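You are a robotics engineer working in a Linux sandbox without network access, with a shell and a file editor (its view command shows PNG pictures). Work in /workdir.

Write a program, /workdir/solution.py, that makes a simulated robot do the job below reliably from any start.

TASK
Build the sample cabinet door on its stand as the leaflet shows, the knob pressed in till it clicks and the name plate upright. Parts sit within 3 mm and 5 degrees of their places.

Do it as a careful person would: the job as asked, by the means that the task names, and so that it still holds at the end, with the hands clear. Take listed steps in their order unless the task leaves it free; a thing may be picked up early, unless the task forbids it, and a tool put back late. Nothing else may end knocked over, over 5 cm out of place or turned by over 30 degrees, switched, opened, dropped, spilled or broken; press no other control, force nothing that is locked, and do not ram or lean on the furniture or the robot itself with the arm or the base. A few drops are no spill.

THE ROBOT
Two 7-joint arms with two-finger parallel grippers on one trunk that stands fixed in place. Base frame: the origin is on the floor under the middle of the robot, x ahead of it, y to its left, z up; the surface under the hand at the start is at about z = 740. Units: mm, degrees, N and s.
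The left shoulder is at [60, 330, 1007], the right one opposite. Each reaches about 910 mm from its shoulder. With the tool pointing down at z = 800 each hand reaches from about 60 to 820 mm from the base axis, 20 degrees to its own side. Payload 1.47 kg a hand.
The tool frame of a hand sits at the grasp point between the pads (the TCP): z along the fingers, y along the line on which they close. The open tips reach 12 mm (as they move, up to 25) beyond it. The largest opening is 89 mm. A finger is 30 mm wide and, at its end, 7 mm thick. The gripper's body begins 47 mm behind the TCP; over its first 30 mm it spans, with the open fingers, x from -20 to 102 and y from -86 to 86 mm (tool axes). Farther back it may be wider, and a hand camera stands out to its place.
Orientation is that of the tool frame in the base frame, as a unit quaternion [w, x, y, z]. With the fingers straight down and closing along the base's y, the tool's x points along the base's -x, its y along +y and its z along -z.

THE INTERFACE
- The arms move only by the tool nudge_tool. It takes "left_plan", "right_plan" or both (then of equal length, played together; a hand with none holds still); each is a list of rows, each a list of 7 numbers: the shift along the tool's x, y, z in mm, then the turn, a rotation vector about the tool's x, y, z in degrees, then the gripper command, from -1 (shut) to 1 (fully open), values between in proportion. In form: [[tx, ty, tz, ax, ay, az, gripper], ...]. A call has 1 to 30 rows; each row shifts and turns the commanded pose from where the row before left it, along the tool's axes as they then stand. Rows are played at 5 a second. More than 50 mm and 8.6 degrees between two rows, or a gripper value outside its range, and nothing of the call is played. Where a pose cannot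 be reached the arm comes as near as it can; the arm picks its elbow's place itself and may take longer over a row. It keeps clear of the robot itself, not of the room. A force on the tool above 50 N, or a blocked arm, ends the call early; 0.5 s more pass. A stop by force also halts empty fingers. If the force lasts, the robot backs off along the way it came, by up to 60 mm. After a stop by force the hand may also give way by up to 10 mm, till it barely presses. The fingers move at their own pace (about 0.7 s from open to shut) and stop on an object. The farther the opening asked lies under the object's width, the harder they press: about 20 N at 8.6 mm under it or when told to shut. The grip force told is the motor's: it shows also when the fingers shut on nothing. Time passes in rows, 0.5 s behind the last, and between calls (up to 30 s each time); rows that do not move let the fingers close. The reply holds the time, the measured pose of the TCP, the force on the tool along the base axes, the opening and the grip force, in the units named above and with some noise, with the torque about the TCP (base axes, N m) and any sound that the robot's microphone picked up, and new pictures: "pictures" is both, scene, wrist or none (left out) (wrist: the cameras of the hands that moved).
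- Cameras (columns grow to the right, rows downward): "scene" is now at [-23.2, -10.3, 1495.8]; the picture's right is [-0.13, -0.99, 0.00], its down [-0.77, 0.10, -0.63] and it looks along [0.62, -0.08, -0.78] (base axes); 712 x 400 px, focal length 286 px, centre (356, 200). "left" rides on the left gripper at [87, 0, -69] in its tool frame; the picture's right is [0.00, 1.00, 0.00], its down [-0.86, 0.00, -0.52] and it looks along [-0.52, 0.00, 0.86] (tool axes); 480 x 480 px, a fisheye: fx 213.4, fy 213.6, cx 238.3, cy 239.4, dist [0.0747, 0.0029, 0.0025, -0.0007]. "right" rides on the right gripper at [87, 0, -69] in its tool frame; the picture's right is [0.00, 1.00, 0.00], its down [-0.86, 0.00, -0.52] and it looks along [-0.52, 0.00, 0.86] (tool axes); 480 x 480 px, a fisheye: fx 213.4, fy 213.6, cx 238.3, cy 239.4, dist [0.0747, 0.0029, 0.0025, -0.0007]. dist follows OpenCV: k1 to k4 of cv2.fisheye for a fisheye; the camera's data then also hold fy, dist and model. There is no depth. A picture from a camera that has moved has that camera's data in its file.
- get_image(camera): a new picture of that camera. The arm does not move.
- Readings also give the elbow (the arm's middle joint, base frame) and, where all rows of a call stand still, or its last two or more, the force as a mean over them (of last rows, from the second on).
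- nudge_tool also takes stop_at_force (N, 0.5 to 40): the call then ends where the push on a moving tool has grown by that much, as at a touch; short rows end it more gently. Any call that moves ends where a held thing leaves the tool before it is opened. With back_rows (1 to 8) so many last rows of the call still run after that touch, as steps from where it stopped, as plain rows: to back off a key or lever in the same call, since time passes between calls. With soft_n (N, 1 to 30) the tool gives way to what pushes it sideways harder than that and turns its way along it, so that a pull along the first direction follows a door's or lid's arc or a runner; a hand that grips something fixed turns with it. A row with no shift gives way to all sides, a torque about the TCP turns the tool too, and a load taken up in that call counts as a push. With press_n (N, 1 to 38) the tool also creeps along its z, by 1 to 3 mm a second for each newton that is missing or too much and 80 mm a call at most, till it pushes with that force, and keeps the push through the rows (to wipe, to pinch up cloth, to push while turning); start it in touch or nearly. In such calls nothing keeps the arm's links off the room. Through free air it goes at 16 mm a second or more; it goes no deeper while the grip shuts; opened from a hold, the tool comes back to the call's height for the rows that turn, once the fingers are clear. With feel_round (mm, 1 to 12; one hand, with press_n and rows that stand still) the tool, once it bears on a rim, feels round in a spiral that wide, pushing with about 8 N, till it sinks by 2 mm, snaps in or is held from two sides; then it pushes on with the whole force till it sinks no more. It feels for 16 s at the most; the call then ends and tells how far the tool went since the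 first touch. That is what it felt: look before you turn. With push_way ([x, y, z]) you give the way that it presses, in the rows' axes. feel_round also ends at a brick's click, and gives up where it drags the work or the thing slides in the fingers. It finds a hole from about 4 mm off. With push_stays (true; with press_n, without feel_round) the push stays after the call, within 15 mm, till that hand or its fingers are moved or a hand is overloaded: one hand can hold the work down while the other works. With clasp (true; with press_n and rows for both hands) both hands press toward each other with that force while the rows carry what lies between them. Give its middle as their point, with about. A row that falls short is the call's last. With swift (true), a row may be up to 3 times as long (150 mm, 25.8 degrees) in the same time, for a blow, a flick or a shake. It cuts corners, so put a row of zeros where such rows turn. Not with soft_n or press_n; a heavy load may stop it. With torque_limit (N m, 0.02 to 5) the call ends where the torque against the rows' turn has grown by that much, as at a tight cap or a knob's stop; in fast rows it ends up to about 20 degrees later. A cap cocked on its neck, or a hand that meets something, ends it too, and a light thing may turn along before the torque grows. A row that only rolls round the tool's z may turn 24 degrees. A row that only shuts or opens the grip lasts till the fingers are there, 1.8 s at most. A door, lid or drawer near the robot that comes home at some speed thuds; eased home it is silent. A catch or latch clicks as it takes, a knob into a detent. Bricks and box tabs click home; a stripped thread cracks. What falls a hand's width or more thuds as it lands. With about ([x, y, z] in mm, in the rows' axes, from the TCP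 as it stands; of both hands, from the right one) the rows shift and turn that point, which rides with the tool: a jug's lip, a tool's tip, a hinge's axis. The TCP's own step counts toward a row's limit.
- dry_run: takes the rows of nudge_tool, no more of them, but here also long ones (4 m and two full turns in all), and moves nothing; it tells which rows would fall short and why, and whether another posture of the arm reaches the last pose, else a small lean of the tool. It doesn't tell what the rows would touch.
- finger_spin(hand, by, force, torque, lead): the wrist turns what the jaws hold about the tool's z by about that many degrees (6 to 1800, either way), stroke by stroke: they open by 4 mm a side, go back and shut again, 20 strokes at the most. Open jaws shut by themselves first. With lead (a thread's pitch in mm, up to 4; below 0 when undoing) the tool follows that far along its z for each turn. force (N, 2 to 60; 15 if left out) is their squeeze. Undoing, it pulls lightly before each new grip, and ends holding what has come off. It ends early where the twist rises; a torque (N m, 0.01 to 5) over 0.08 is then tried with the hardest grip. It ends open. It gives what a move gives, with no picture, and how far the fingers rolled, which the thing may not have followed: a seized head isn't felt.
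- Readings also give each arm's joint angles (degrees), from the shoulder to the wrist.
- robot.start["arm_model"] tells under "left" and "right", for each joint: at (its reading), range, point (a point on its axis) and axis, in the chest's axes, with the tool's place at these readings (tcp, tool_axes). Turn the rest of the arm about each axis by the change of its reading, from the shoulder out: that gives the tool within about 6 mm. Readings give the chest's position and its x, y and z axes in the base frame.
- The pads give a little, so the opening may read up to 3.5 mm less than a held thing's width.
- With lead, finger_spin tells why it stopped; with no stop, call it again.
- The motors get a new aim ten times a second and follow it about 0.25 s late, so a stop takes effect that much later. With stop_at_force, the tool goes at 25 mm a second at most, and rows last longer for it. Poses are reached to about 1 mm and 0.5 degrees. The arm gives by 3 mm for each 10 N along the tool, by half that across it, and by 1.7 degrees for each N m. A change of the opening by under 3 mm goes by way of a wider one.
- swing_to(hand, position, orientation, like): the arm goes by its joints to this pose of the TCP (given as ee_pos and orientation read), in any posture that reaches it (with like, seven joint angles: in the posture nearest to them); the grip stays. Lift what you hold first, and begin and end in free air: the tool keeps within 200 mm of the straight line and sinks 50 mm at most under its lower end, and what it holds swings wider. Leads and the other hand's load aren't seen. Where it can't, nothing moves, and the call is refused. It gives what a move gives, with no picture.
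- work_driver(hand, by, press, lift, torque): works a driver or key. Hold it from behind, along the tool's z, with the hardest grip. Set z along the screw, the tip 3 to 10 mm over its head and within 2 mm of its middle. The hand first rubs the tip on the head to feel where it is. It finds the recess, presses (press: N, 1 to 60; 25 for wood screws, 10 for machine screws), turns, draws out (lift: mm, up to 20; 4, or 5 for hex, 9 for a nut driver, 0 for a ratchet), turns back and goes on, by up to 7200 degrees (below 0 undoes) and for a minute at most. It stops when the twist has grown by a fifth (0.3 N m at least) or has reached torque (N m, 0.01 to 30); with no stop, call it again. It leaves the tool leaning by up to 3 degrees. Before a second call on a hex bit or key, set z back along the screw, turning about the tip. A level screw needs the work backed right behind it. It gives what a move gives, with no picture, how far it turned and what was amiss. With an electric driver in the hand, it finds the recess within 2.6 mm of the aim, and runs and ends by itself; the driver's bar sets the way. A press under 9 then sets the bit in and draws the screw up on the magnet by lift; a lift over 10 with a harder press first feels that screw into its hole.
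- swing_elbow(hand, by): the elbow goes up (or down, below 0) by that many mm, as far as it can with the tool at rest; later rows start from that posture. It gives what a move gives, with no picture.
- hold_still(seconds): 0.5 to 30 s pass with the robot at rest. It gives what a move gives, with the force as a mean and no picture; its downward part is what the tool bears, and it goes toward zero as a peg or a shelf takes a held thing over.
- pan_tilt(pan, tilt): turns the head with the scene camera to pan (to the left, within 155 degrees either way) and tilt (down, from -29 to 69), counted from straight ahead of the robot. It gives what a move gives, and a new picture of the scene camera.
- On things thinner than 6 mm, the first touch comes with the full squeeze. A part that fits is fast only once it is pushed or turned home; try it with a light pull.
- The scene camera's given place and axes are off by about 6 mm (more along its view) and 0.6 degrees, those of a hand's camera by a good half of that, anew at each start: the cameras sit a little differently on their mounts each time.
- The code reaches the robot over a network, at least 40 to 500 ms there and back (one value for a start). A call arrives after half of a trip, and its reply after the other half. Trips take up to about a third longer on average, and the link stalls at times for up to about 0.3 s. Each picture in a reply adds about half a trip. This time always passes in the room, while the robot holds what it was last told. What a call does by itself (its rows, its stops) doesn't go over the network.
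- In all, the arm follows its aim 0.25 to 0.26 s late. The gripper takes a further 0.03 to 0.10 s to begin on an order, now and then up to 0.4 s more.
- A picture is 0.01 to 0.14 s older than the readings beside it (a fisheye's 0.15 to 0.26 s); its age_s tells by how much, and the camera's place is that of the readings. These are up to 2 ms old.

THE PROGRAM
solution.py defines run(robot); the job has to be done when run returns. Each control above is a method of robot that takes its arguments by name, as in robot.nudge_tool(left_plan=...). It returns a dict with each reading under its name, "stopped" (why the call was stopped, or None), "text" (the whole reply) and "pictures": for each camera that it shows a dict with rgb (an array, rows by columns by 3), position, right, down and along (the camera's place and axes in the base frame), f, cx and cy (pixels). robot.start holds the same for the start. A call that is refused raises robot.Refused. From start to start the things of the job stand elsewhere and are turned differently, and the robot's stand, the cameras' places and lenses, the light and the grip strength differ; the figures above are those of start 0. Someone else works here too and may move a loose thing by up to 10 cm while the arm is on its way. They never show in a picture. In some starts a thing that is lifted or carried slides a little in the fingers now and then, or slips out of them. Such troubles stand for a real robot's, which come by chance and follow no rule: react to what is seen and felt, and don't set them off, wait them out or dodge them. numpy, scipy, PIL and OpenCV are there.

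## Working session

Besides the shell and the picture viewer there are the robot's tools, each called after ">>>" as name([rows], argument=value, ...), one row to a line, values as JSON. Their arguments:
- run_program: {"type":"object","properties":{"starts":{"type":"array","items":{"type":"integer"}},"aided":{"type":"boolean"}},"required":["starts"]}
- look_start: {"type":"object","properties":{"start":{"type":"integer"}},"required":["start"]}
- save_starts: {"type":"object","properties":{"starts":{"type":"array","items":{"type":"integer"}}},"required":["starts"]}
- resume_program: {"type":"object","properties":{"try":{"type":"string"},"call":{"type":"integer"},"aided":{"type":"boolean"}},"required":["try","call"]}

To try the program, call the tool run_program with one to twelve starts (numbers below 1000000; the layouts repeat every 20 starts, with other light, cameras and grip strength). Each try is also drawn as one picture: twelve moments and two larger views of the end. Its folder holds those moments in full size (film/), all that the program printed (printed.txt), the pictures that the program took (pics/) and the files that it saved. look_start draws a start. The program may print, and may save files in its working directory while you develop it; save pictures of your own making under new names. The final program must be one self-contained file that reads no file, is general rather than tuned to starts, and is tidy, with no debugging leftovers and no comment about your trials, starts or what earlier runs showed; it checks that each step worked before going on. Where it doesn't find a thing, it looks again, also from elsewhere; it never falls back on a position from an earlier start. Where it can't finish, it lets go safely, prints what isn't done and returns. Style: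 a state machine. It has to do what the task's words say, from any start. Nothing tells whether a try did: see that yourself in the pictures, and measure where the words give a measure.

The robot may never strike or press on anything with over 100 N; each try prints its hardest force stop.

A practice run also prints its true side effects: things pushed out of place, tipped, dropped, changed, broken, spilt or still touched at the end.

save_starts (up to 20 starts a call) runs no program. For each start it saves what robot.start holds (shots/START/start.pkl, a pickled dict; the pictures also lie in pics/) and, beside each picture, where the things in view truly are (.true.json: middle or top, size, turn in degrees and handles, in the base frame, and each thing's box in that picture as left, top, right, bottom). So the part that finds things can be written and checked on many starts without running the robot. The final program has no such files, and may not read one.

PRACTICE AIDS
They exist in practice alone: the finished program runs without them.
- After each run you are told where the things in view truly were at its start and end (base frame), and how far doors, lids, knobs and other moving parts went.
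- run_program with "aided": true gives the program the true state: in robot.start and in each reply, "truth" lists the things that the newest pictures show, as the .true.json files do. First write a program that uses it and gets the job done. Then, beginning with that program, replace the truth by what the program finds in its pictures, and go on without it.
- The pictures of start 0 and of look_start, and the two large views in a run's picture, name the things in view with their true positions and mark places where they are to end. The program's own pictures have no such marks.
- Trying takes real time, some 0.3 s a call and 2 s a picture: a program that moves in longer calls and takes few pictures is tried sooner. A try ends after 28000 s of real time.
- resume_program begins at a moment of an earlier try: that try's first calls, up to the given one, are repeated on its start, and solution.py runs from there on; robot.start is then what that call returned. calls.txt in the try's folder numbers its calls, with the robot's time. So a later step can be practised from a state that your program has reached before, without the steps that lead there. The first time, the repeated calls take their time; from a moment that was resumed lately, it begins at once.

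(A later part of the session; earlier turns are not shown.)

```bash
cd /workdir/dev; cat head.py geo.py shapes.py
```

```text
"""Builds the sample cabinet door on its stand.

The program keeps a model of the bench made of boxes. It finds the things in pictures,
plans every grasp and arm motion against that model, looks again before each grasp and
each joint, and makes the joints by touch.
"""
from collections import namedtuple
from itertools import product

import cv2
import numpy as np
from scipy import ndimage
from scipy.sparse.csgraph import dijkstra
from scipy.spatial.transform import Rotation


# ---------------------------------------------------------------- geometry

X, Y, Z = np.eye(3)


def vec(*a):
    return np.array(a, float)


def norm(v):
    return np.linalg.norm(v, axis=-1)


def unit(v):
    return v / (norm(v)[..., None] + 1e-12)


def rot(axis, deg=1.0):
    """Matrix of the rotation vector axis * deg, in degrees."""
    return cv2.Rodrigues(np.radians(np.asarray(axis, float) * deg))[0]


def rotvec(R):
    return Rotation.from_matrix(R).as_rotvec(degrees=True)


def spins(axis, deg):
    """Rotation matrices about one axis (or one axis each) for an array of angles."""
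    return Rotation.from_rotvec(np.radians(deg)[:, None] * axis).as_matrix()


def turned(R, v):
    return (R @ v[..., None])[..., 0]


def back(R):
    return np.swapaxes(R, -1, -2)


def angle_about(axis, u, v):
    """The turn about axis that takes u toward v."""
    across = (u * v).sum(-1) - (axis * u).sum(-1) * (axis * v).sum(-1)
    return np.degrees(np.arctan2((axis * np.cross(u, v)).sum(-1), across))


def pose(p=(0, 0, 0), R=None):
    T = np.eye(4)
    T[:3, 3] = p
    if R is not None:
        T[:3, :3] = R
    return T


def inv(T):
    return pose(-T[:3, :3].T @ T[:3, 3], T[:3, :3].T)


def apply(T, P):
    return P @ T[:3, :3].T + T[:3, 3]


def shifted(T, d):
    return pose(T[:3, 3] + d, T[:3, :3])


def pivot(point, axis, deg):
    """The motion that turns about an axis through a point."""
    R = rot(axis, deg)
    return pose(point - R @ point, R)


def flat_pose(x, y, z, yaw):
    return pose((x, y, z), rot(Z, yaw))


def yaw_of(T):
    return np.degrees(np.arctan2(T[1, 0], T[0, 0]))


def gap(A, B):
    """Distance (mm) and angle (degrees) between two poses."""
    c = (np.trace(A[:3, :3].T @ B[:3, :3]) - 1) / 2
    return norm(A[:3, 3] - B[:3, 3]), np.degrees(np.arccos(np.clip(c, -1, 1)))


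def blend(A, B, t):
    turn = rotvec(A[:3, :3].T @ B[:3, :3])
    return pose(A[:3, 3] + t * (B[:3, 3] - A[:3, 3]), A[:3, :3] @ rot(turn, t))


def sweep(T, d, step=8.0):
    """The poses that T passes through on a shift by d."""
    return np.array([shifted(T, d * t) for t in np.linspace(0, 1, int(norm(d) / step) + 2)])


def tool_pose(p, z, x):
    """Tool frame at p with the fingers along z and the camera's side toward x."""
    z = unit(np.asarray(z, float))
    x = unit(x - z * (x @ z))
    return pose(p, np.column_stack([x, np.cross(z, x), z]))


def downward(p, yaw, lean=0.0):
    """Tool pose with the fingers down; at yaw 0 the camera is on the robot's side."""
    return pose(p, rot(Z, yaw) @ rot(Y, 180 - lean))


def box(x0, x1, y0, y1, z0, z1):
    return np.array([[x0, y0, z0], [x1, y1, z1]], float)


def centred(sx, sy, z0, z1, x=0.0, y=0.0):
    return box(x - sx / 2, x + sx / 2, y - sy / 2, y + sy / 2, z0, z1)


def corners(b):
    return np.array([[b[i, 0], b[j, 1], b[k, 2]] for i in (0, 1) for j in (0, 1) for k in (0, 1)])


def solids(T, boxes):
    """Boxes at each of these poses, as rows: middle, three axes, half sizes."""
    T, boxes = np.reshape(T, (-1, 1, 4, 4)), np.reshape(boxes, (-1, 2, 3))
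    out = np.empty((len(T), len(boxes), 5, 3))
    out[:, :, 0] = turned(T[..., :3, :3], boxes.mean(1)) + T[..., :3, 3]
    out[:, :, 1:4] = back(T[..., :3, :3])
    out[:, :, 4] = (boxes[:, 1] - boxes[:, 0]) / 2
    return out


def clearance(A, B, enough=40.0):
    """For each set of solids in A, its least gap from the solids B (by separating axes)."""
    least, each, A = np.full(len(A), enough), A.shape[1], A.reshape(-1, 5, 3)
    d = A[:, None, 0] - B[None, :, 0]
    outside = np.maximum(np.abs(np.einsum('abk,bik->abi', d, B[:, 1:4], optimize=True)) - B[:, 4], 0)
    i, j = np.nonzero(norm(outside) - norm(A[:, 4])[:, None] < enough)
    a, b = A[i], B[j]
    mixed = np.cross(a[:, 1:4, None], b[:, None, 1:4]).reshape(-1, 9, 3)
    axes = np.hstack([a[:, 1:4], b[:, 1:4], unit(mixed + 1e-6 * a[:, 1:2])])
    extent = sum((np.abs(axes @ back(s[:, 1:4])) * s[:, 4:]).sum(2) for s in (a, b))
    np.minimum.at(least, i // each, (np.abs(turned(axes, d[i, j])) - extent).max(1))
    return least


def unhidden(eye, P, blocks):
    """Which points can be seen from the eye past these solids."""
    clear = np.ones(len(P), bool)
    for s in blocks:
        origin, D = s[1:4] @ (eye - s[0]), (P - eye) @ s[1:4].T + 1e-9
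        t0, t1 = (-s[4] - origin) / D, (s[4] - origin) / D
        near, far = np.minimum(t0, t1).max(1), np.maximum(t0, t1).min(1)
        clear &= (near > far) | (far < 0) | (near > 1)
    return clear


# ---------------------------------------------------------------- the kit

TABLE = 740.0

# Colours as logarithms against the table's: brightness, red over blue, green over both. Middles, then spreads.
BROWN, WOOD, PAINT, BLACK, BRASS, BARE = range(6)
TONES = np.array([[(-0.25, 0.62, -0.035), (0.35, 0.14, 0.025)], [(0.05, 0.73, 0.04), (0.35, 0.12, 0.02)],
                  [(0.65, 0.36, 0.0), (0.4, 0.11, 0.025)], [(-1.8, 0.15, 0.0), (0.8, 0.4, 0.1)],
                  [(0.0, 1.5, 0.2), (0.8, 0.55, 0.15)], [(-0.1, 0.03, 0.0), (0.4, 0.12, 0.03)]], np.float32)

# Where a thing may be gripped: the point between the pads, the axis they close on, the
# width there, how far the tips go past that point, and how unwelcome that grip is.
Handle = namedtuple('Handle', 'point axis width beyond cost')


def outline(b, z):
    """The four edges of a box at height z."""
    c = [(b[0, 0], b[0, 1], z), (b[1, 0], b[0, 1], z), (b[1, 0], b[1, 1], z), (b[0, 0], b[1, 1], z)]
    return [(c[i], c[(i + 1) % 4]) for i in range(4)]


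def rim(sx, sy, z, x=0.0, y=0.0):
    return outline(centred(sx, sy, z, z, x, y), z)


def posts(b):
    """The four upright edges of a box."""
    return [(a, (a[0], a[1], b[1, 2])) for a, _ in outline(b, b[0, 2])]


def wire(b):
    return outline(b, b[0, 2]) + outline(b, b[1, 2]) + posts(b)


def ring(radius, z, sides=12):
    c = [(radius * np.cos(a), radius * np.sin(a), z) for a in np.arange(sides + 1) * 2 * np.pi / sides]
    return list(zip(c, c[1:]))


def dents(points, aside):
    """Places that show darker than the surface on both sides of them."""
    return [[vec(*p), p - aside, p + aside] for p in points]


def tilts(axis, *angles):
    return [rot(axis, a) for a in angles]


class Shape:
    """A thing in its own frame.

    tones, boxes: what it is made of. lines: the edges that show. turns: the motions that leave it
    the same. rests: the ways it can lie on the table, of which the first `usual` are the likely ones.
    lays: the ways to set it down, where they are not the rests. marks: its grooves and holes, as dents.
    """

    def __init__(self, tones, boxes, lines, handles=(), turns=(), rests=(np.eye(3),), usual=1, lays=None, marks=()):
        self.tones, self.boxes, self.lines = tones, np.array(boxes), np.array(lines, float)
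        self.handles, self.turns, self.rests, self.usual = handles, [np.eye(4), *turns], rests, usual
        self.lays, self.marks, samples = lays or rests, np.array(marks), []
        for a, b in self.lines:
            length = norm(b - a)
            n, inset = int(np.sqrt(length) * 3), min(0.3, 1.2 / length)
            points = a + np.linspace(inset, 1 - inset, n)[:, None] * (b - a)
            samples.append(np.column_stack([points, np.tile(np.r_[unit(b - a), length / n], (n, 1))]))
        samples = np.vstack(samples)
        self.points, self.ways, self.spacing = samples[:, :3], samples[:, 3:6], samples[:, 6]
        self.corners = np.vstack([corners(b) for b in self.boxes])
        self.middle = (self.corners.min(0) + self.corners.max(0)) / 2
        self.radius = norm(self.corners - self.middle).max()

    def resting(self, R):
        """The pose, turned by R, in which the shape rests on the table with its middle over the origin."""
        x, y, _ = R @ self.middle
        return pose((-x, -y, TABLE - (self.corners @ R[2]).min()), R)

    def joined(self, other, seat):
        """This shape with another one set squarely into it."""
        boxes = [*self.boxes, *np.sort(apply(seat, other.boxes), axis=1)]
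        return Shape(self.tones + other.tones, boxes, [*self.lines, *apply(seat, other.lines)])


def stile_shape(side, holes, turns):
    """A stile with its groove on this side along x."""
    b = centred(38, 19, 0, 212)
    lines = wire(b) + [((19 * side, y, 0), (19 * side, y, 212)) for y in (-3.2, 3.2)]
    marks = dents([(19 * side, 0, z) for z in range(16, 200, 36)], 6.3 * Y)
    for hole in holes:
        lines += list(apply(hole, np.array(rim(7.5, 7.5, 0))))
        marks += 3 * dents(apply(hole, np.array([0 * Z, -19 * Z])), 8 * Z)
    handles = [Handle(vec(0, 0, z), axis, width, beyond, cost + extra)
               for z, cost in ((187, 0), (150, 1), (106, 1), (25, 3))
               for axis, width, beyond, extra in ((Y, 19, 12, 0), (X, 38, 5, 1.5), (Y, 19, -1, 4))]
    lying = tilts(X, 90, 270) + tilts(Y, 90, 270)
    return Shape([PAINT], [b], lines, handles, turns, tilts(X, 0, 180) + lying, lays=lying, marks=marks)


HALF_TURN = pose(R=rot(Z, 180))
MORTISE, SLOT, HOLE = 76.0, -42.0, pose((4.5, -9.5, 167.5), rot(X, 90))
STAND = Shape([BROWN], [centred(240, 130, 0, 32)],
              rim(240, 130, 32) + rim(70.4, 4.4, 32, 0, SLOT) + rim(38, 19, 32, -MORTISE, 10) + rim(38, 19, 32, MORTISE, 10))
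PLAIN = stile_shape(1, [], [pivot(106 * Z, X, 180)])
DRILLED = stile_shape(-1, [HOLE], [])
RAIL = Shape([PAINT, WOOD], [centred(114, 19, 0, 38), centred(130, 6, 0, 29)],
             wire(centred(114, 19, 0, 38)) + [((-57, y, 38), (57, y, 38)) for y in (-3.2, 3.2)],
             [Handle(vec(x, 0, z), Y, 19, 3, abs(x) / 15 + 4 * (z != 19)) for x in (0, -20, 20, -38, 38) for z in (19, 7, 31)]
             + [Handle(vec(x, 0, 19), Z, 38, 4, 3) for x in (0, -42, 42)],
             [HALF_TURN], tilts(X, 0, 180, 90), usual=2, marks=dents([(x, 0, 38) for x in range(-45, 46, 18)], 6.3 * Y))
PANEL = Shape([PAINT], [centred(130, 6, 0, 132)], wire(centred(130, 6, 0, 132)),
              [Handle(vec(x, 0, 117), Y, 6, 13, abs(x) / 20) for x in (0, -25, 25)], [HALF_TURN], tilts(X, 90))
CROWN = Shape([PAINT] * 2, [centred(217, 45, 16, 23), centred(200, 28, 0, 16)], rim(217, 45, 23),
              [Handle(vec(x, 0, 18), Y, 45, beyond, abs(x) / 20 + cost) for x in (0, -35, 35) for beyond, cost in ((11, 0), (3, 3))],
              [HALF_TURN])
PLATE = Shape([BRASS], [centred(70, 4, 0, 50)], wire(centred(70, 4, 0, 50)),
              [Handle(41 * Z, X, 70, 10, 0), Handle(8 * Z, X, 70, 0.3, 3)], rests=tilts(X, 90, 270))
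KNOB = Shape([BLACK] * 3, [centred(25, 25, 28.3, 36.7), centred(11, 11, 10, 11.6), centred(6.4, 6.4, 0.5, 28)],
             wire(centred(24.8, 24.8, 28.4, 36.6)) + rim(6.4, 6.4, 0.6) + posts(centred(6.4, 6.4, 0.6, 10)) + ring(7.4, 10.8)
             + [(a, (a[0], a[1], 28)) for a, _ in ring(4.5, 12, 4)],
             [Handle(z * Z, axis, 26, beyond, cost) for axis in (X, Y) for z, beyond, cost in ((34, 8, 0), (31, 2.5, 2))]
             + [Handle(33 * Z + out * np.cross(axis, Z), axis, 26, 3, abs(out) / 3) for axis in (X, Y) for out in (-9, -5, 5, 9)],
             [pose(R=R) for R in tilts(Z, 90, 180, 270)], tilts(X, 0, 180, 73, 90), usual=4, lays=tilts(X, 73, 112, 0))
STILE_HOLDER = Shape([WOOD], [centred(130, 170, 0, 30)], rim(130, 170, 30))
PANEL_HOLDER = Shape([WOOD], [centred(148, 130, 0, 28)], rim(148, 130, 28))
LEAFLET = Shape([PAINT], [box(-212, 212, 0, 12, 0, 300)], [e for e in wire(box(-210, 210, 0, 0, 0, 297)) if e[0] != e[1]],
                rests=tilts(X, -27))

# The things by name, and for those that come in a holder, that holder and their places in it.
KIT = {'stand': STAND, 'stile holder': STILE_HOLDER, 'panel holder': PANEL_HOLDER, 'leaflet': LEAFLET,
       'crown': CROWN, 'lower rail': RAIL, 'upper rail': RAIL, 'knob': KNOB,
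       'plain stile': PLAIN, 'drilled stile': DRILLED, 'panel': PANEL, 'name plate': PLATE}
PACKED = {'plain stile': ('stile holder', (33, 58, 8)), 'drilled stile': ('stile holder', (-33, 5, 8)),
          'panel': ('panel holder', (0, 35, 8)), 'name plate': ('panel holder', (0, -40, 8))}

# One joint: the part, its seat in the stand's frame (x to the viewer's right, y to the back), the way
# it goes in, how far it goes from first contact, and how much of that it may slide by itself.
Step = namedtuple('Step', 'part seat way travel slide')

STEPS = [Step('plain stile', pose((-MORTISE, 10, 10)), -Z, 22, 0),
         Step('drilled stile', pose((MORTISE, 10, 10)), -Z, 22, 0),
         Step('lower rail', pose((0, 10, 32)), -Z, 190, 130),
         Step('panel', pose((0, 10, 61)), -Z, 161, 0),
         Step('upper rail', pose((0, 10, 222), rot(X, 180)), -Z, 38, 0),
         Step('crown', pose((0, 10, 214)), -Z, 8, 0),
         Step('knob', pose((MORTISE, 10, 10)) @ HOLE @ pose(-10 * Z), Y, 10, 0),
         Step('name plate', pose((0, SLOT, 10)), -Z, 22, 0)]


class Body:
    """A shape at a pose: in the base frame, or in the frame of the hand that holds it; None while unknown.

    It may sit in another body, its base. Each fit to pictures sets how much of its
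    edges was in sight (seen) and how much of that was found there (found).
    """

    def __init__(self, shape, T=None, hand=None):
        self.shape, self.T, self.hand = shape, T, hand
        self.base, self.seat = None, None
        self.seen, self.found = 0.0, 0.0

    @property
    def support(self):
        return self.found / (self.seen + 2)

    @property
    def evidence(self):
        return self.found - 0.4 * self.seen

    @property
    def middle(self):
        return apply(self.T, self.shape.middle)

    def placed(self, tools):
        return tools[self.hand] @ self.T if self.hand else self.T

    def solids(self, tools):
        return solids(self.placed(tools), self.shape.boxes)[0]
```

```bash
cd /workdir/dev; cat find.py
```

```text
# ---------------------------------------------------------------- finding things

BINS = 12


def open_sight(view, bodies):
    """A mask of the pixels that show neither the robot nor these bodies."""
    h, w = view.image.shape[:2]
    mask = view.inside(np.dstack(np.meshgrid(np.arange(w), np.arange(h))).astype(float)).astype(np.uint8)
    lattice = np.array(np.meshgrid(*[np.linspace(-1, 1, 5)] * 3)).reshape(3, -1).T
    for s in np.vstack([grown(view.blocks, 2.0)] + [b.solids(view.tools) for b in bodies]):
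        C = apply(inv(view.T), s[0] + (lattice * s[4]) @ s[1:4])
        C = C[C[:, 2] > 0.2 * norm(C)]
        if len(C) > 2:
            cv2.fillConvexPoly(mask, cv2.convexHull(view.pixel(C).round().astype(np.int32)), 0)
    return mask


def tone(picture):
    r, g, b = np.moveaxis(np.log(picture + 6), -1, 0)
    return np.stack([(r + g + b) / 3, r - b, g - (r + b) / 2], -1)


def tone_match(tones, middle, spread):
    return 1 / (1 + (np.maximum(np.abs(tones - middle) / spread - 0.7, 0) ** 2).sum(-1)) ** 2


def table_tone(view):
    """The table's colour in this picture: that of the bluer half of what shows of its middle."""
    P = np.dstack(np.meshgrid(np.arange(220, 740, 8.0), np.arange(-550, 350, 8.0), TABLE)).reshape(-1, 3)
    P = P[view.visible(P)]
    if len(P) < 50:
        return vec(4.5, -0.5, 0.0)
    tones = tone(view.sample(view.project(P)[None])[0])
    return np.median(tones[tones[:, 1] < np.percentile(tones[:, 1], 10) + 0.2], axis=0)


def template(shape, rest, spacing):
    """What shows of a resting shape from above: points on its edges, their ways, points on its faces, their tones."""
    def along(length, fewest, most):
        n = int(np.clip(length / spacing, fewest, most))
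        return (np.arange(n) + 0.5) / n

    edges, faces = [], []
    for a, b in apply(rest, shape.lines):
        if abs(unit(b - a)[2]) < 0.93:
            edges += [np.r_[a + t * (b - a), unit(b - a)] for t in along(norm(b - a), 2, 10)]
    for (low, high), colour in zip(shape.boxes, shape.tones):
        for k in np.nonzero(np.abs(rest[2, :3]) > 0.25)[0]:
            shares = [[float(rest[2, k] > 0)] if i == k else 0.1 + 0.8 * along(high[i] - low[i], 1, 5) for i in range(3)]
            faces += [np.r_[apply(rest, low + t * (high - low)), colour] for t in np.reshape(np.meshgrid(*shares), (3, -1)).T]
    blocks = grown(solids(rest, shape.boxes)[0], 0.4)
    edges, faces = (rows[unhidden(Z * 1e5, rows[:, :3] + Z * 2, blocks)] for rows in map(np.array, (edges, faces)))
    return edges[:, :3], edges[:, 3:], faces[:, :3], faces[:, 3].astype(int)


class TopView:
    """Pictures laid onto level planes over a patch of the table, to search them for shapes."""

    def __init__(self, views, x, y, cell, hidden=(), blur=0):
        self.views, self.cell, self.blur = views, cell, blur
        self.xs, self.ys = np.arange(*x, cell), np.arange(*y, cell)
        self.masks = [open_sight(v, hidden) for v in views]
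        self.tables = [table_tone(v).astype(np.float32) for v in views]
        self.layers = {}

    def layer(self, z):
        """At height z: how plainly an edge runs through each place (by direction, then in any), and each tone's match."""
        if z in self.layers:
            return self.layers[z]
        P = np.dstack(np.meshgrid(self.xs, self.ys, z, indexing='ij'))
        count = np.full(P.shape[:2], 0.02, np.float32)
        total = count * np.float32([0.35] * (BINS + 1) + [0.5] * len(TONES))[:, None, None]
        for view, mask, table in zip(self.views, self.masks, self.tables):
            C = apply(inv(view.T), P)
            uv = cv2.resize(view.pixel(C).astype(np.float32), None, fx=2, fy=2)
            shown = cv2.erode(view.sample(uv, mask), np.ones((7, 7), np.uint8))[::2, ::2] * (C[..., 2] > 0)
            weight = (shown * 500.0 * max(view.T[2, 3] - z, 0) / (C * C).sum(2)).astype(np.float32)
            picture = tone(cv2.resize(view.sample(uv), P.shape[1::-1], interpolation=cv2.INTER_AREA)) - table
            gx, gy = (cv2.Sobel(picture[..., :2], -1, *order) / 4 for order in ((0, 1), (1, 0)))
            xx, yy, xy = (gx * gx).sum(2), (gy * gy).sum(2), (gx * gy).sum(2)
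            strength = np.clip((np.sqrt(xx + yy) - 0.06) / 0.2, 0, 1)
            for k, a in enumerate(np.arange(BINS + 1, dtype=np.float32) * 2 * np.pi / BINS):
                match = (np.cos(a) * (yy - xx) - np.sin(a) * 2 * xy) / (xx + yy + 1e-6)
                edge = strength * np.clip((match - 0.55) / 0.3, 0, 1) if k < BINS else strength * 0.7
                total[k] += cv2.dilate(edge, np.ones((2 * self.blur + 1,) * 2, np.uint8)) * weight
            for k, (middle, spread) in enumerate(TONES):
                total[BINS + 1 + k] += weight * tone_match(picture, middle, spread)
            count += weight
        self.layers[z] = total / count
        return self.layers[z]

    def mean(self, P, channels, i, j):
        """The mean of the layers' channels under the points P, moved to each of the places i, j."""
        total = 0
        for (x, y, z), k in zip(P, channels):
            rows = np.clip(i + round(x / self.cell), 0, len(self.xs) - 1)
            columns = np.clip(j + round(y / self.cell), 0, len(self.ys) - 1)
            total = total + self.layer(4 * round(z / 4))[k].take(rows * len(self.ys) + columns)
        return total / len(P)

    def search(self, shape, rest, yaws, n=3):
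        """The n best places of a shape that rests so, turned by one of these angles, as (score, pose)."""
        edges, ways, faces, tones = template(shape, rest, 2.5 * self.cell)
        best, turn = np.zeros((2, len(self.xs), len(self.ys)))
        i, j = np.indices(best.shape).reshape(2, -1)
        near = np.argsort(norm(faces[:, :2]))[:5]
        likely = ndimage.maximum_filter(self.mean(faces[near], BINS + 1 + tones[near], i, j).reshape(best.shape), 3).ravel()
        keep = np.argsort(-likely)[:20000]
        i, j = i[keep], j[keep]
        for yaw in yaws:
            R = rot(Z, yaw)
            bins = np.round((np.arctan2(ways[:, 1], ways[:, 0]) + np.radians(yaw)) / np.pi * BINS).astype(int) % BINS
            score = self.mean(edges @ R.T, np.where(np.abs(ways[:, 2]) > 0.4, BINS, bins), i, j)
            score *= 0.25 + 0.75 * self.mean(faces @ R.T, BINS + 1 + tones, i, j)
            better = score > best[i, j]
            best[i[better], j[better]], turn[i[better], j[better]] = score[better], yaw
        smooth = best + 0.1 * cv2.blur(best, (5, 5))
        i, j = np.nonzero(smooth == ndimage.maximum_filter(smooth, 7))
        return [(best[i[k], j[k]], flat_pose(self.xs[i[k]], self.ys[j[k]], 0, turn[i[k], j[k]]) @ rest)
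                for k in np.argsort(-smooth[i, j])[:n]]


def surroundings(body, views, others):
    """The top view of the patch within which someone may have moved a body."""
    radius = body.shape.radius
    return TopView(views, *(body.middle[:2, None] + vec(-1, 1) * (115 + radius)), min(2.5, radius / 15), others)


def bare_spots(views):
    """The places before the robot round which the pictures show nothing but table, nearest the middle first."""
    top = TopView(views, (180, 560), (-520, 380), 5)
    bare = np.pad(top.layer(TABLE)[BINS + 1 + BARE] > 0.6, 1)
    room = ndimage.distance_transform_edt(bare)[1:-1, 1:-1] * top.cell
    spots = [vec(top.xs[i], top.ys[j]) for i, j in np.argwhere(room > 60) if i % 8 == j % 8 == 0]
    return sorted(spots, key=lambda spot: norm(spot - (380, 0)))


def locate(shape, top, others, rests, yaws=(0, 360), mounts=()):
    """The body of this shape that best explains the pictures of a top view, or None. These mounts may yet be off."""
    steps = int((yaws[1] - yaws[0]) / min(15, np.degrees(1.5 * top.cell / shape.radius))) + 2
    hits = [hit for rest in rests for hit in top.search(shape, rest, np.linspace(*yaws, steps))]
    hits.sort(key=lambda hit: -hit[0])
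    best, most, given = None, 0.0, np.array(mounts)
    for score, T in hits[:8]:
        if score < max(0.3, 0.6 * hits[0][0]):
            break
        for turn in (0, 180) if yaws[1] - yaws[0] > 180 else (0,):
            body = Body(shape, pivot(apply(T, shape.middle), Z, turn) @ T)
            fit([(body, top.views, table_moves(body))], others, (7, 4, 2), mounts)
            for mount, before in zip(mounts, given):
                mount[:] = before
            crowded = any(clearance(body.solids({})[None], b.solids(top.views[0].tools))[0] < -6 for b in others)
            if body.evidence * score > most and not crowded:
                best, most = body, body.evidence * score
    return best


def filled_with(colour, views, P, others):
    """For each of these points, how well all pictures agree that something of this colour is there."""
    total, count = 0.0, 0.7
    for view in views:
        shown = view.visible(P, others)
        match = tone_match(tone(view.image) - table_tone(view), *(TONES[colour] * [[1], [1.4]]))
        telling = np.maximum(open_sight(view, [b for b in others if b.shape.tones[0] == colour]), 1 - match)
        match, telling = np.moveaxis(view.sample(view.project(P), np.dstack([match, telling])), -1, 0)
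        total, count = total + shown * telling * match, count + shown * telling
    return (total / count) ** 2


def blobs(size, colour, views, near, others, random):
    """The poses, best first, at which a block of this size covers a lump of this colour and stands out from the air."""
    cell, low = 5.0, vec(near[0] - 250, near[1] - 250, TABLE)
    P = low + cell * np.moveaxis(np.indices((100, 100, 56)), 0, -1)
    volume = filled_with(colour, views, P, others)
    lattice = np.array(list(product(*[(np.arange(n) + 0.5) / n - 0.5 for n in np.ceil(size / 22).astype(int)])))
    inner = lattice * size
    outer = np.vstack([inner[np.abs(inner[:, k] - end) < 1] + (np.sign(way) * (size[k] / 2 + 12) - end) * axis
                       for k, axis in enumerate(np.eye(3)) for way, end in ((-1, inner[0, k]), (1, inner[-1, k]))])
    weights = np.r_[np.full(len(inner), 1 / len(inner)), np.full(len(outer), -0.7 / len(outer))]

    def worth(middles, turns):
        places = (middles[:, None] + np.vstack([inner, outer]) @ back(turns.as_matrix()) - low) / cell
        return ndimage.map_coordinates(volume, places.T, order=1).T @ weights

    odds = volume.ravel() ** 3 + 1e-9
    middles, turns = random.choice(P.reshape(-1, 3), 40000, p=odds / odds.sum()), Rotation.random(40000, random)
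    best = np.argsort(-worth(middles, turns))[:300]
    middles, turns = middles[best], turns[best]
    scores = worth(middles, turns)
    for spread in np.linspace(1, 0.15, 150):
        moved = middles + turns.apply(random.normal(0, spread, (300, 3)) * (4 + size / 12))
        spun = turns * Rotation.from_rotvec(random.normal(0, spread, (300, 3)) * 12 / np.hypot(*(np.roll(size, k) for k in (1, 2))))
        new = worth(moved, spun)
        better = new > scores
        middles[better], turns[better], scores[better] = moved[better], spun[better], new[better]
    found = []
    for k in np.argsort(-scores):
        if all(norm(middles[k] - T[:3, 3]) > 25 for _, T in found):
            found.append((scores[k], pose(middles[k], turns[k].as_matrix())))
    return found


def locate_leaning(shape, views, near, others):
    """The same for a thing that has fallen near a point and may lean on others. The best fits to its lumps are varied."""
    size, random = np.ptp(shape.boxes[0], axis=0), np.random.default_rng(len(views))
    axes, length = np.eye(3)[np.argsort(-size)], size.max()
    frame = pose(R=axes * np.linalg.det(axes)) @ pose(-shape.boxes[0].mean(0))
    hits = blobs(axes @ size, shape.tones[0], views, near, others, random)[:4]
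    log('   blobs', [(round(w, 2), T[:3, 3].round(), T[:3, 0].round(2)) for w, T in hits])
    ground = np.vstack([FIXTURES] + [b.solids(views[0].tools) for b in others])
    flips = [pose(R=rot(axis, 180)) for axis in (0 * X, X, Y, Z)]

    def trial(share, T):
        body = Body(shape, T @ frame)
        fit([(body, views, moves(body.T, (6, 6, 6), (6, 6, 6), body.middle))], others, (7, 4, 2))
        return share * body.evidence / (1 + (clearance(body.solids({})[None], ground)[0] / 12) ** 2), share, body

    pool = [trial(share, T @ pose(R=rot(X, roll))) for share, T in hits for roll in range(0, 360, 45)]
    for k in range(100):
        pool.sort(key=lambda entry: -entry[0])
        spread = random.normal(0, 1 - k / 130, (2, 3))
        change = pose(spread[0] * (length / 12, 3, 3), rot(spread[1] * (20, 3, 2))) @ flips[k % 4]
        _, share, body = pool[random.integers(5 - k // 20)]
        pool.append(trial(share, body.T @ inv(frame) @ change))
    log('   pool', [round(w[0]) for w in pool[:6]])
    return max(pool, key=lambda entry: entry[0])[2]


def rightly_turned(body, views, others):
    """Of the poses in which a body's main block looks the same, the one in which its grooves and holes show dark."""
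    def worth(T):
        P, total = apply(T, body.shape.marks), 0
        for view in views:
            uv = view.project(P)
            shown = view.visible(P, [body, *others]).all(1) * np.clip(norm(uv[:, 1] - uv[:, 2]) / 8, 0, 1) ** 2
            level = np.log(view.sample(uv).mean(-1) + 6)
            total += shown @ (np.clip(level[:, 1:].min(1) - level[:, 0], 0, 0.2) - 0.06)
        return total

    poses = [body.T @ pivot(body.shape.boxes[0].mean(0), axis, 180) for axis in (0 * X, X, Y, Z)]
    log('   marks', vec(*map(worth, poses)) * 10)
    return max(poses, key=lambda T: worth(T) + 0.1 * (T is poses[0]))


class Bench(dict):
    """The things on the bench by name, and what the pictures tell of their places."""

    def __init__(self):
        super().__init__({name: Body(shape) for name, shape in KIT.items()})
        for name, (holder, place) in PACKED.items():
            self[name].base, self[name].seat = self[holder], pose(place)

    def known(self, *without):
        return [b for b in self.values() if b.T is not None and b not in without]

    def family(self, body):
        """The base that a body sits in, or the body itself, and then all that sits in that."""
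        root = body.base or body
        return [root] + [b for b in self.values() if b.base is root]

    def whole(self, body):
        """A body's family as one new body."""
        root, *riders = self.family(body)
        shape = root.shape
        for rider in riders:
            shape = shape.joined(rider.shape, rider.seat)
        return Body(shape, root.T)

    def put(self, body, T):
        """Sets the pose of a body's family; None forgets it."""
        root, *riders = self.family(body)
        root.T = T
        for rider in riders:
            rider.T = None if T is None else T @ rider.seat

    def find(self, body, views, anyhow=False, mounts=(), fell=None):
        """Searches for a body's family: near its place if it has one, or round the point where it fell. anyhow: also in unlikely rests."""
        whole, others = self.whole(body), self.known(*self.family(body))
        shape = whole.shape
        if whole.T is not None:
            top = surroundings(whole, views, others)
        elif fell is not None:
            top = TopView(views, *(fell[:2, None] + vec(-300, 300)), *((4, others, 1) if shape.radius > 100 else (2.5, others)))
        elif shape is LEAFLET:
            top = TopView(views[:1], (550, 1080), (-520, 350), 6, others, blur=1)
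        else:
            top = TopView(views, (150, 900), (-720, 480), *((4, others, 1) if shape.radius > 100 else (2.5, others)))
        rests = [shape.resting(R) for R in shape.rests[:None if anyhow else shape.usual]]
        found = locate(shape, top, others, rests, (-130, -50) if shape is LEAFLET else (0, 360), mounts)
        if anyhow and body.shape.handles and not (found and found.support > 0.72):
            rival = locate_leaning(shape, views, (top.xs.mean(), top.ys.mean()), others)
            log('  leaning', found and (found.support, found.evidence), rival and (rival.support, rival.evidence))
            found = rival if rival and (not found or rival.evidence > 1.2 * found.evidence + 3) else found
        self.last = found  #dev
        if found and found.support > 0.42:
            self.put(body, rightly_turned(found, views, others) if len(shape.marks) else found.T)
            return True
        return False

    def follow(self, body, views):
        """Brings the place of a body's family up to date, also if it was moved. False if it is not to be seen."""
        whole, others = self.whole(body), self.known(*self.family(body))
        rest = shifted(whole.T, -whole.middle * (1, 1, 0))
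        rival = locate(whole.shape, surroundings(whole, views, others), others, [rest], (-50, 50))
        fit([(whole, views, table_moves(whole, 3, 2))], others)
        if rival and rival.support > 0.5 and rival.evidence > 1.15 * whole.evidence + 2:
            whole = rival
        if whole.support > 0.33:
            self.put(body, whole.T)
        self.last = whole  #dev
        return whole.support > 0.33

    def in_hand(self, part, anchor, views, width):
        """Fits a held part from where it was known to lie. True if it has plainly slid or swivelled since."""
        others, down = self.known(part), -views[0].tools[part.hand][2, :3]
        pads = pose((0, 0, tip_reach(width) - 10), rot(Y, np.degrees(np.arctan2(down[0], down[2]))))
        stay = Body(part.shape, anchor, part.hand)
        fit([(stay, views, moves(inv(pads) @ anchor, (0.8, 0.4, 0.8), (0.5, 0.6, 0.5), np.zeros(3)))], others, (3, 2))
        best, most = stay, 1.04 * stay.found + 1
        for slide in (2, 7, 13, 19, 25, 31):
            for turn in (0, -5, 5, -11, 11, -18, 18):
                start = pose(slide * Z, rot(Y, turn)) @ inv(pads) @ anchor
                trial = Body(part.shape, pads @ start, part.hand)
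                fit([(trial, views, moves(start, (1.2, 0.4, 2.5), (0.5, 3, 0.5), np.zeros(3)))], others, (6, 3, 2))
                distance, angle = gap(inv(anchor) @ pads, inv(trial.T) @ pads)
                worth = trial.found * min(1, stay.seen / max(trial.seen, 1)) - 0.3 * (distance + angle)
                if worth > most:
                    best, most = trial, worth
        D = inv(pads) @ best.T @ inv(anchor) @ pads  #dev
        log('  held', D[:3, 3], rotvec(D[:3, :3]), best.support, stay.found, best.found, 'SLID' * (best is not stay))
        part.T = best.T
        return best is not stay

    def in_fingers(self, part, view):
        """Fits a small held part across the hand camera's line of sight; along it the picture tells too little."""
        sight, trials = tool_pose(part.middle, part.middle - CAMERA, X), []
        for aside in (0, -4, 4):
            trial = Body(part.shape, shifted(part.T, aside * sight[:3, 0]), part.hand)
            fit([(trial, [view], moves(inv(sight) @ part.T, (2, 0.3, 0), (0, 0, 0)))], self.known(part), (7, 4, 3))
            trials.append((trial.found - 1.2 * gap(trial.T, part.T)[0], trial))
        best = max(trials, key=lambda t: t[0])[1]
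        log('  held', (best.T - part.T)[:3, 3], best.support, [round(t.found) for _, t in trials])
        if best.support > 0.45 and best.found > 15:
            part.T = best.T

    def sits(self, part, base, seat, views):
        """Whether the pictures show a part in this seat of a base. If so, it joins that family."""
        whole, trial, middle = self.whole(base), Body(part.shape, base.T @ seat), pose(part.shape.middle)
        jobs = [(whole, views, table_moves(whole, 2, 1)), (trial, views, moves(trial.T, (2, 2, 2), (1, 1, 1), trial.middle))]
        fit(jobs, self.known(part, *self.family(base)), (4, 3, 2))
        distance, angle = gap(whole.T @ seat @ middle, trial.T @ middle)
        log('   sits', distance, angle, trial.support, trial.seen)
        if trial.support > 0.45 and distance < 4.5 and angle < 5:
            part.T, part.base, part.seat = base.T @ seat, base, seat
        return part.base is base

    def calibrate(self, views, mounts):
        """Fits the cameras' mounts and the things' places to all these pictures at once."""
        roots = [b for b in self.known(self['leaflet'], self['knob']) if not b.base and not b.hand]
        wholes = [self.whole(b) for b in roots]
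        others = self.known(*[member for b in roots for member in self.family(b)])
        fit([(w, views, table_moves(w)) for w in wholes], others, (8, 5, 3, 2), mounts)
        for root, whole in zip(roots, wholes):
            self.put(root, whole.T)
```

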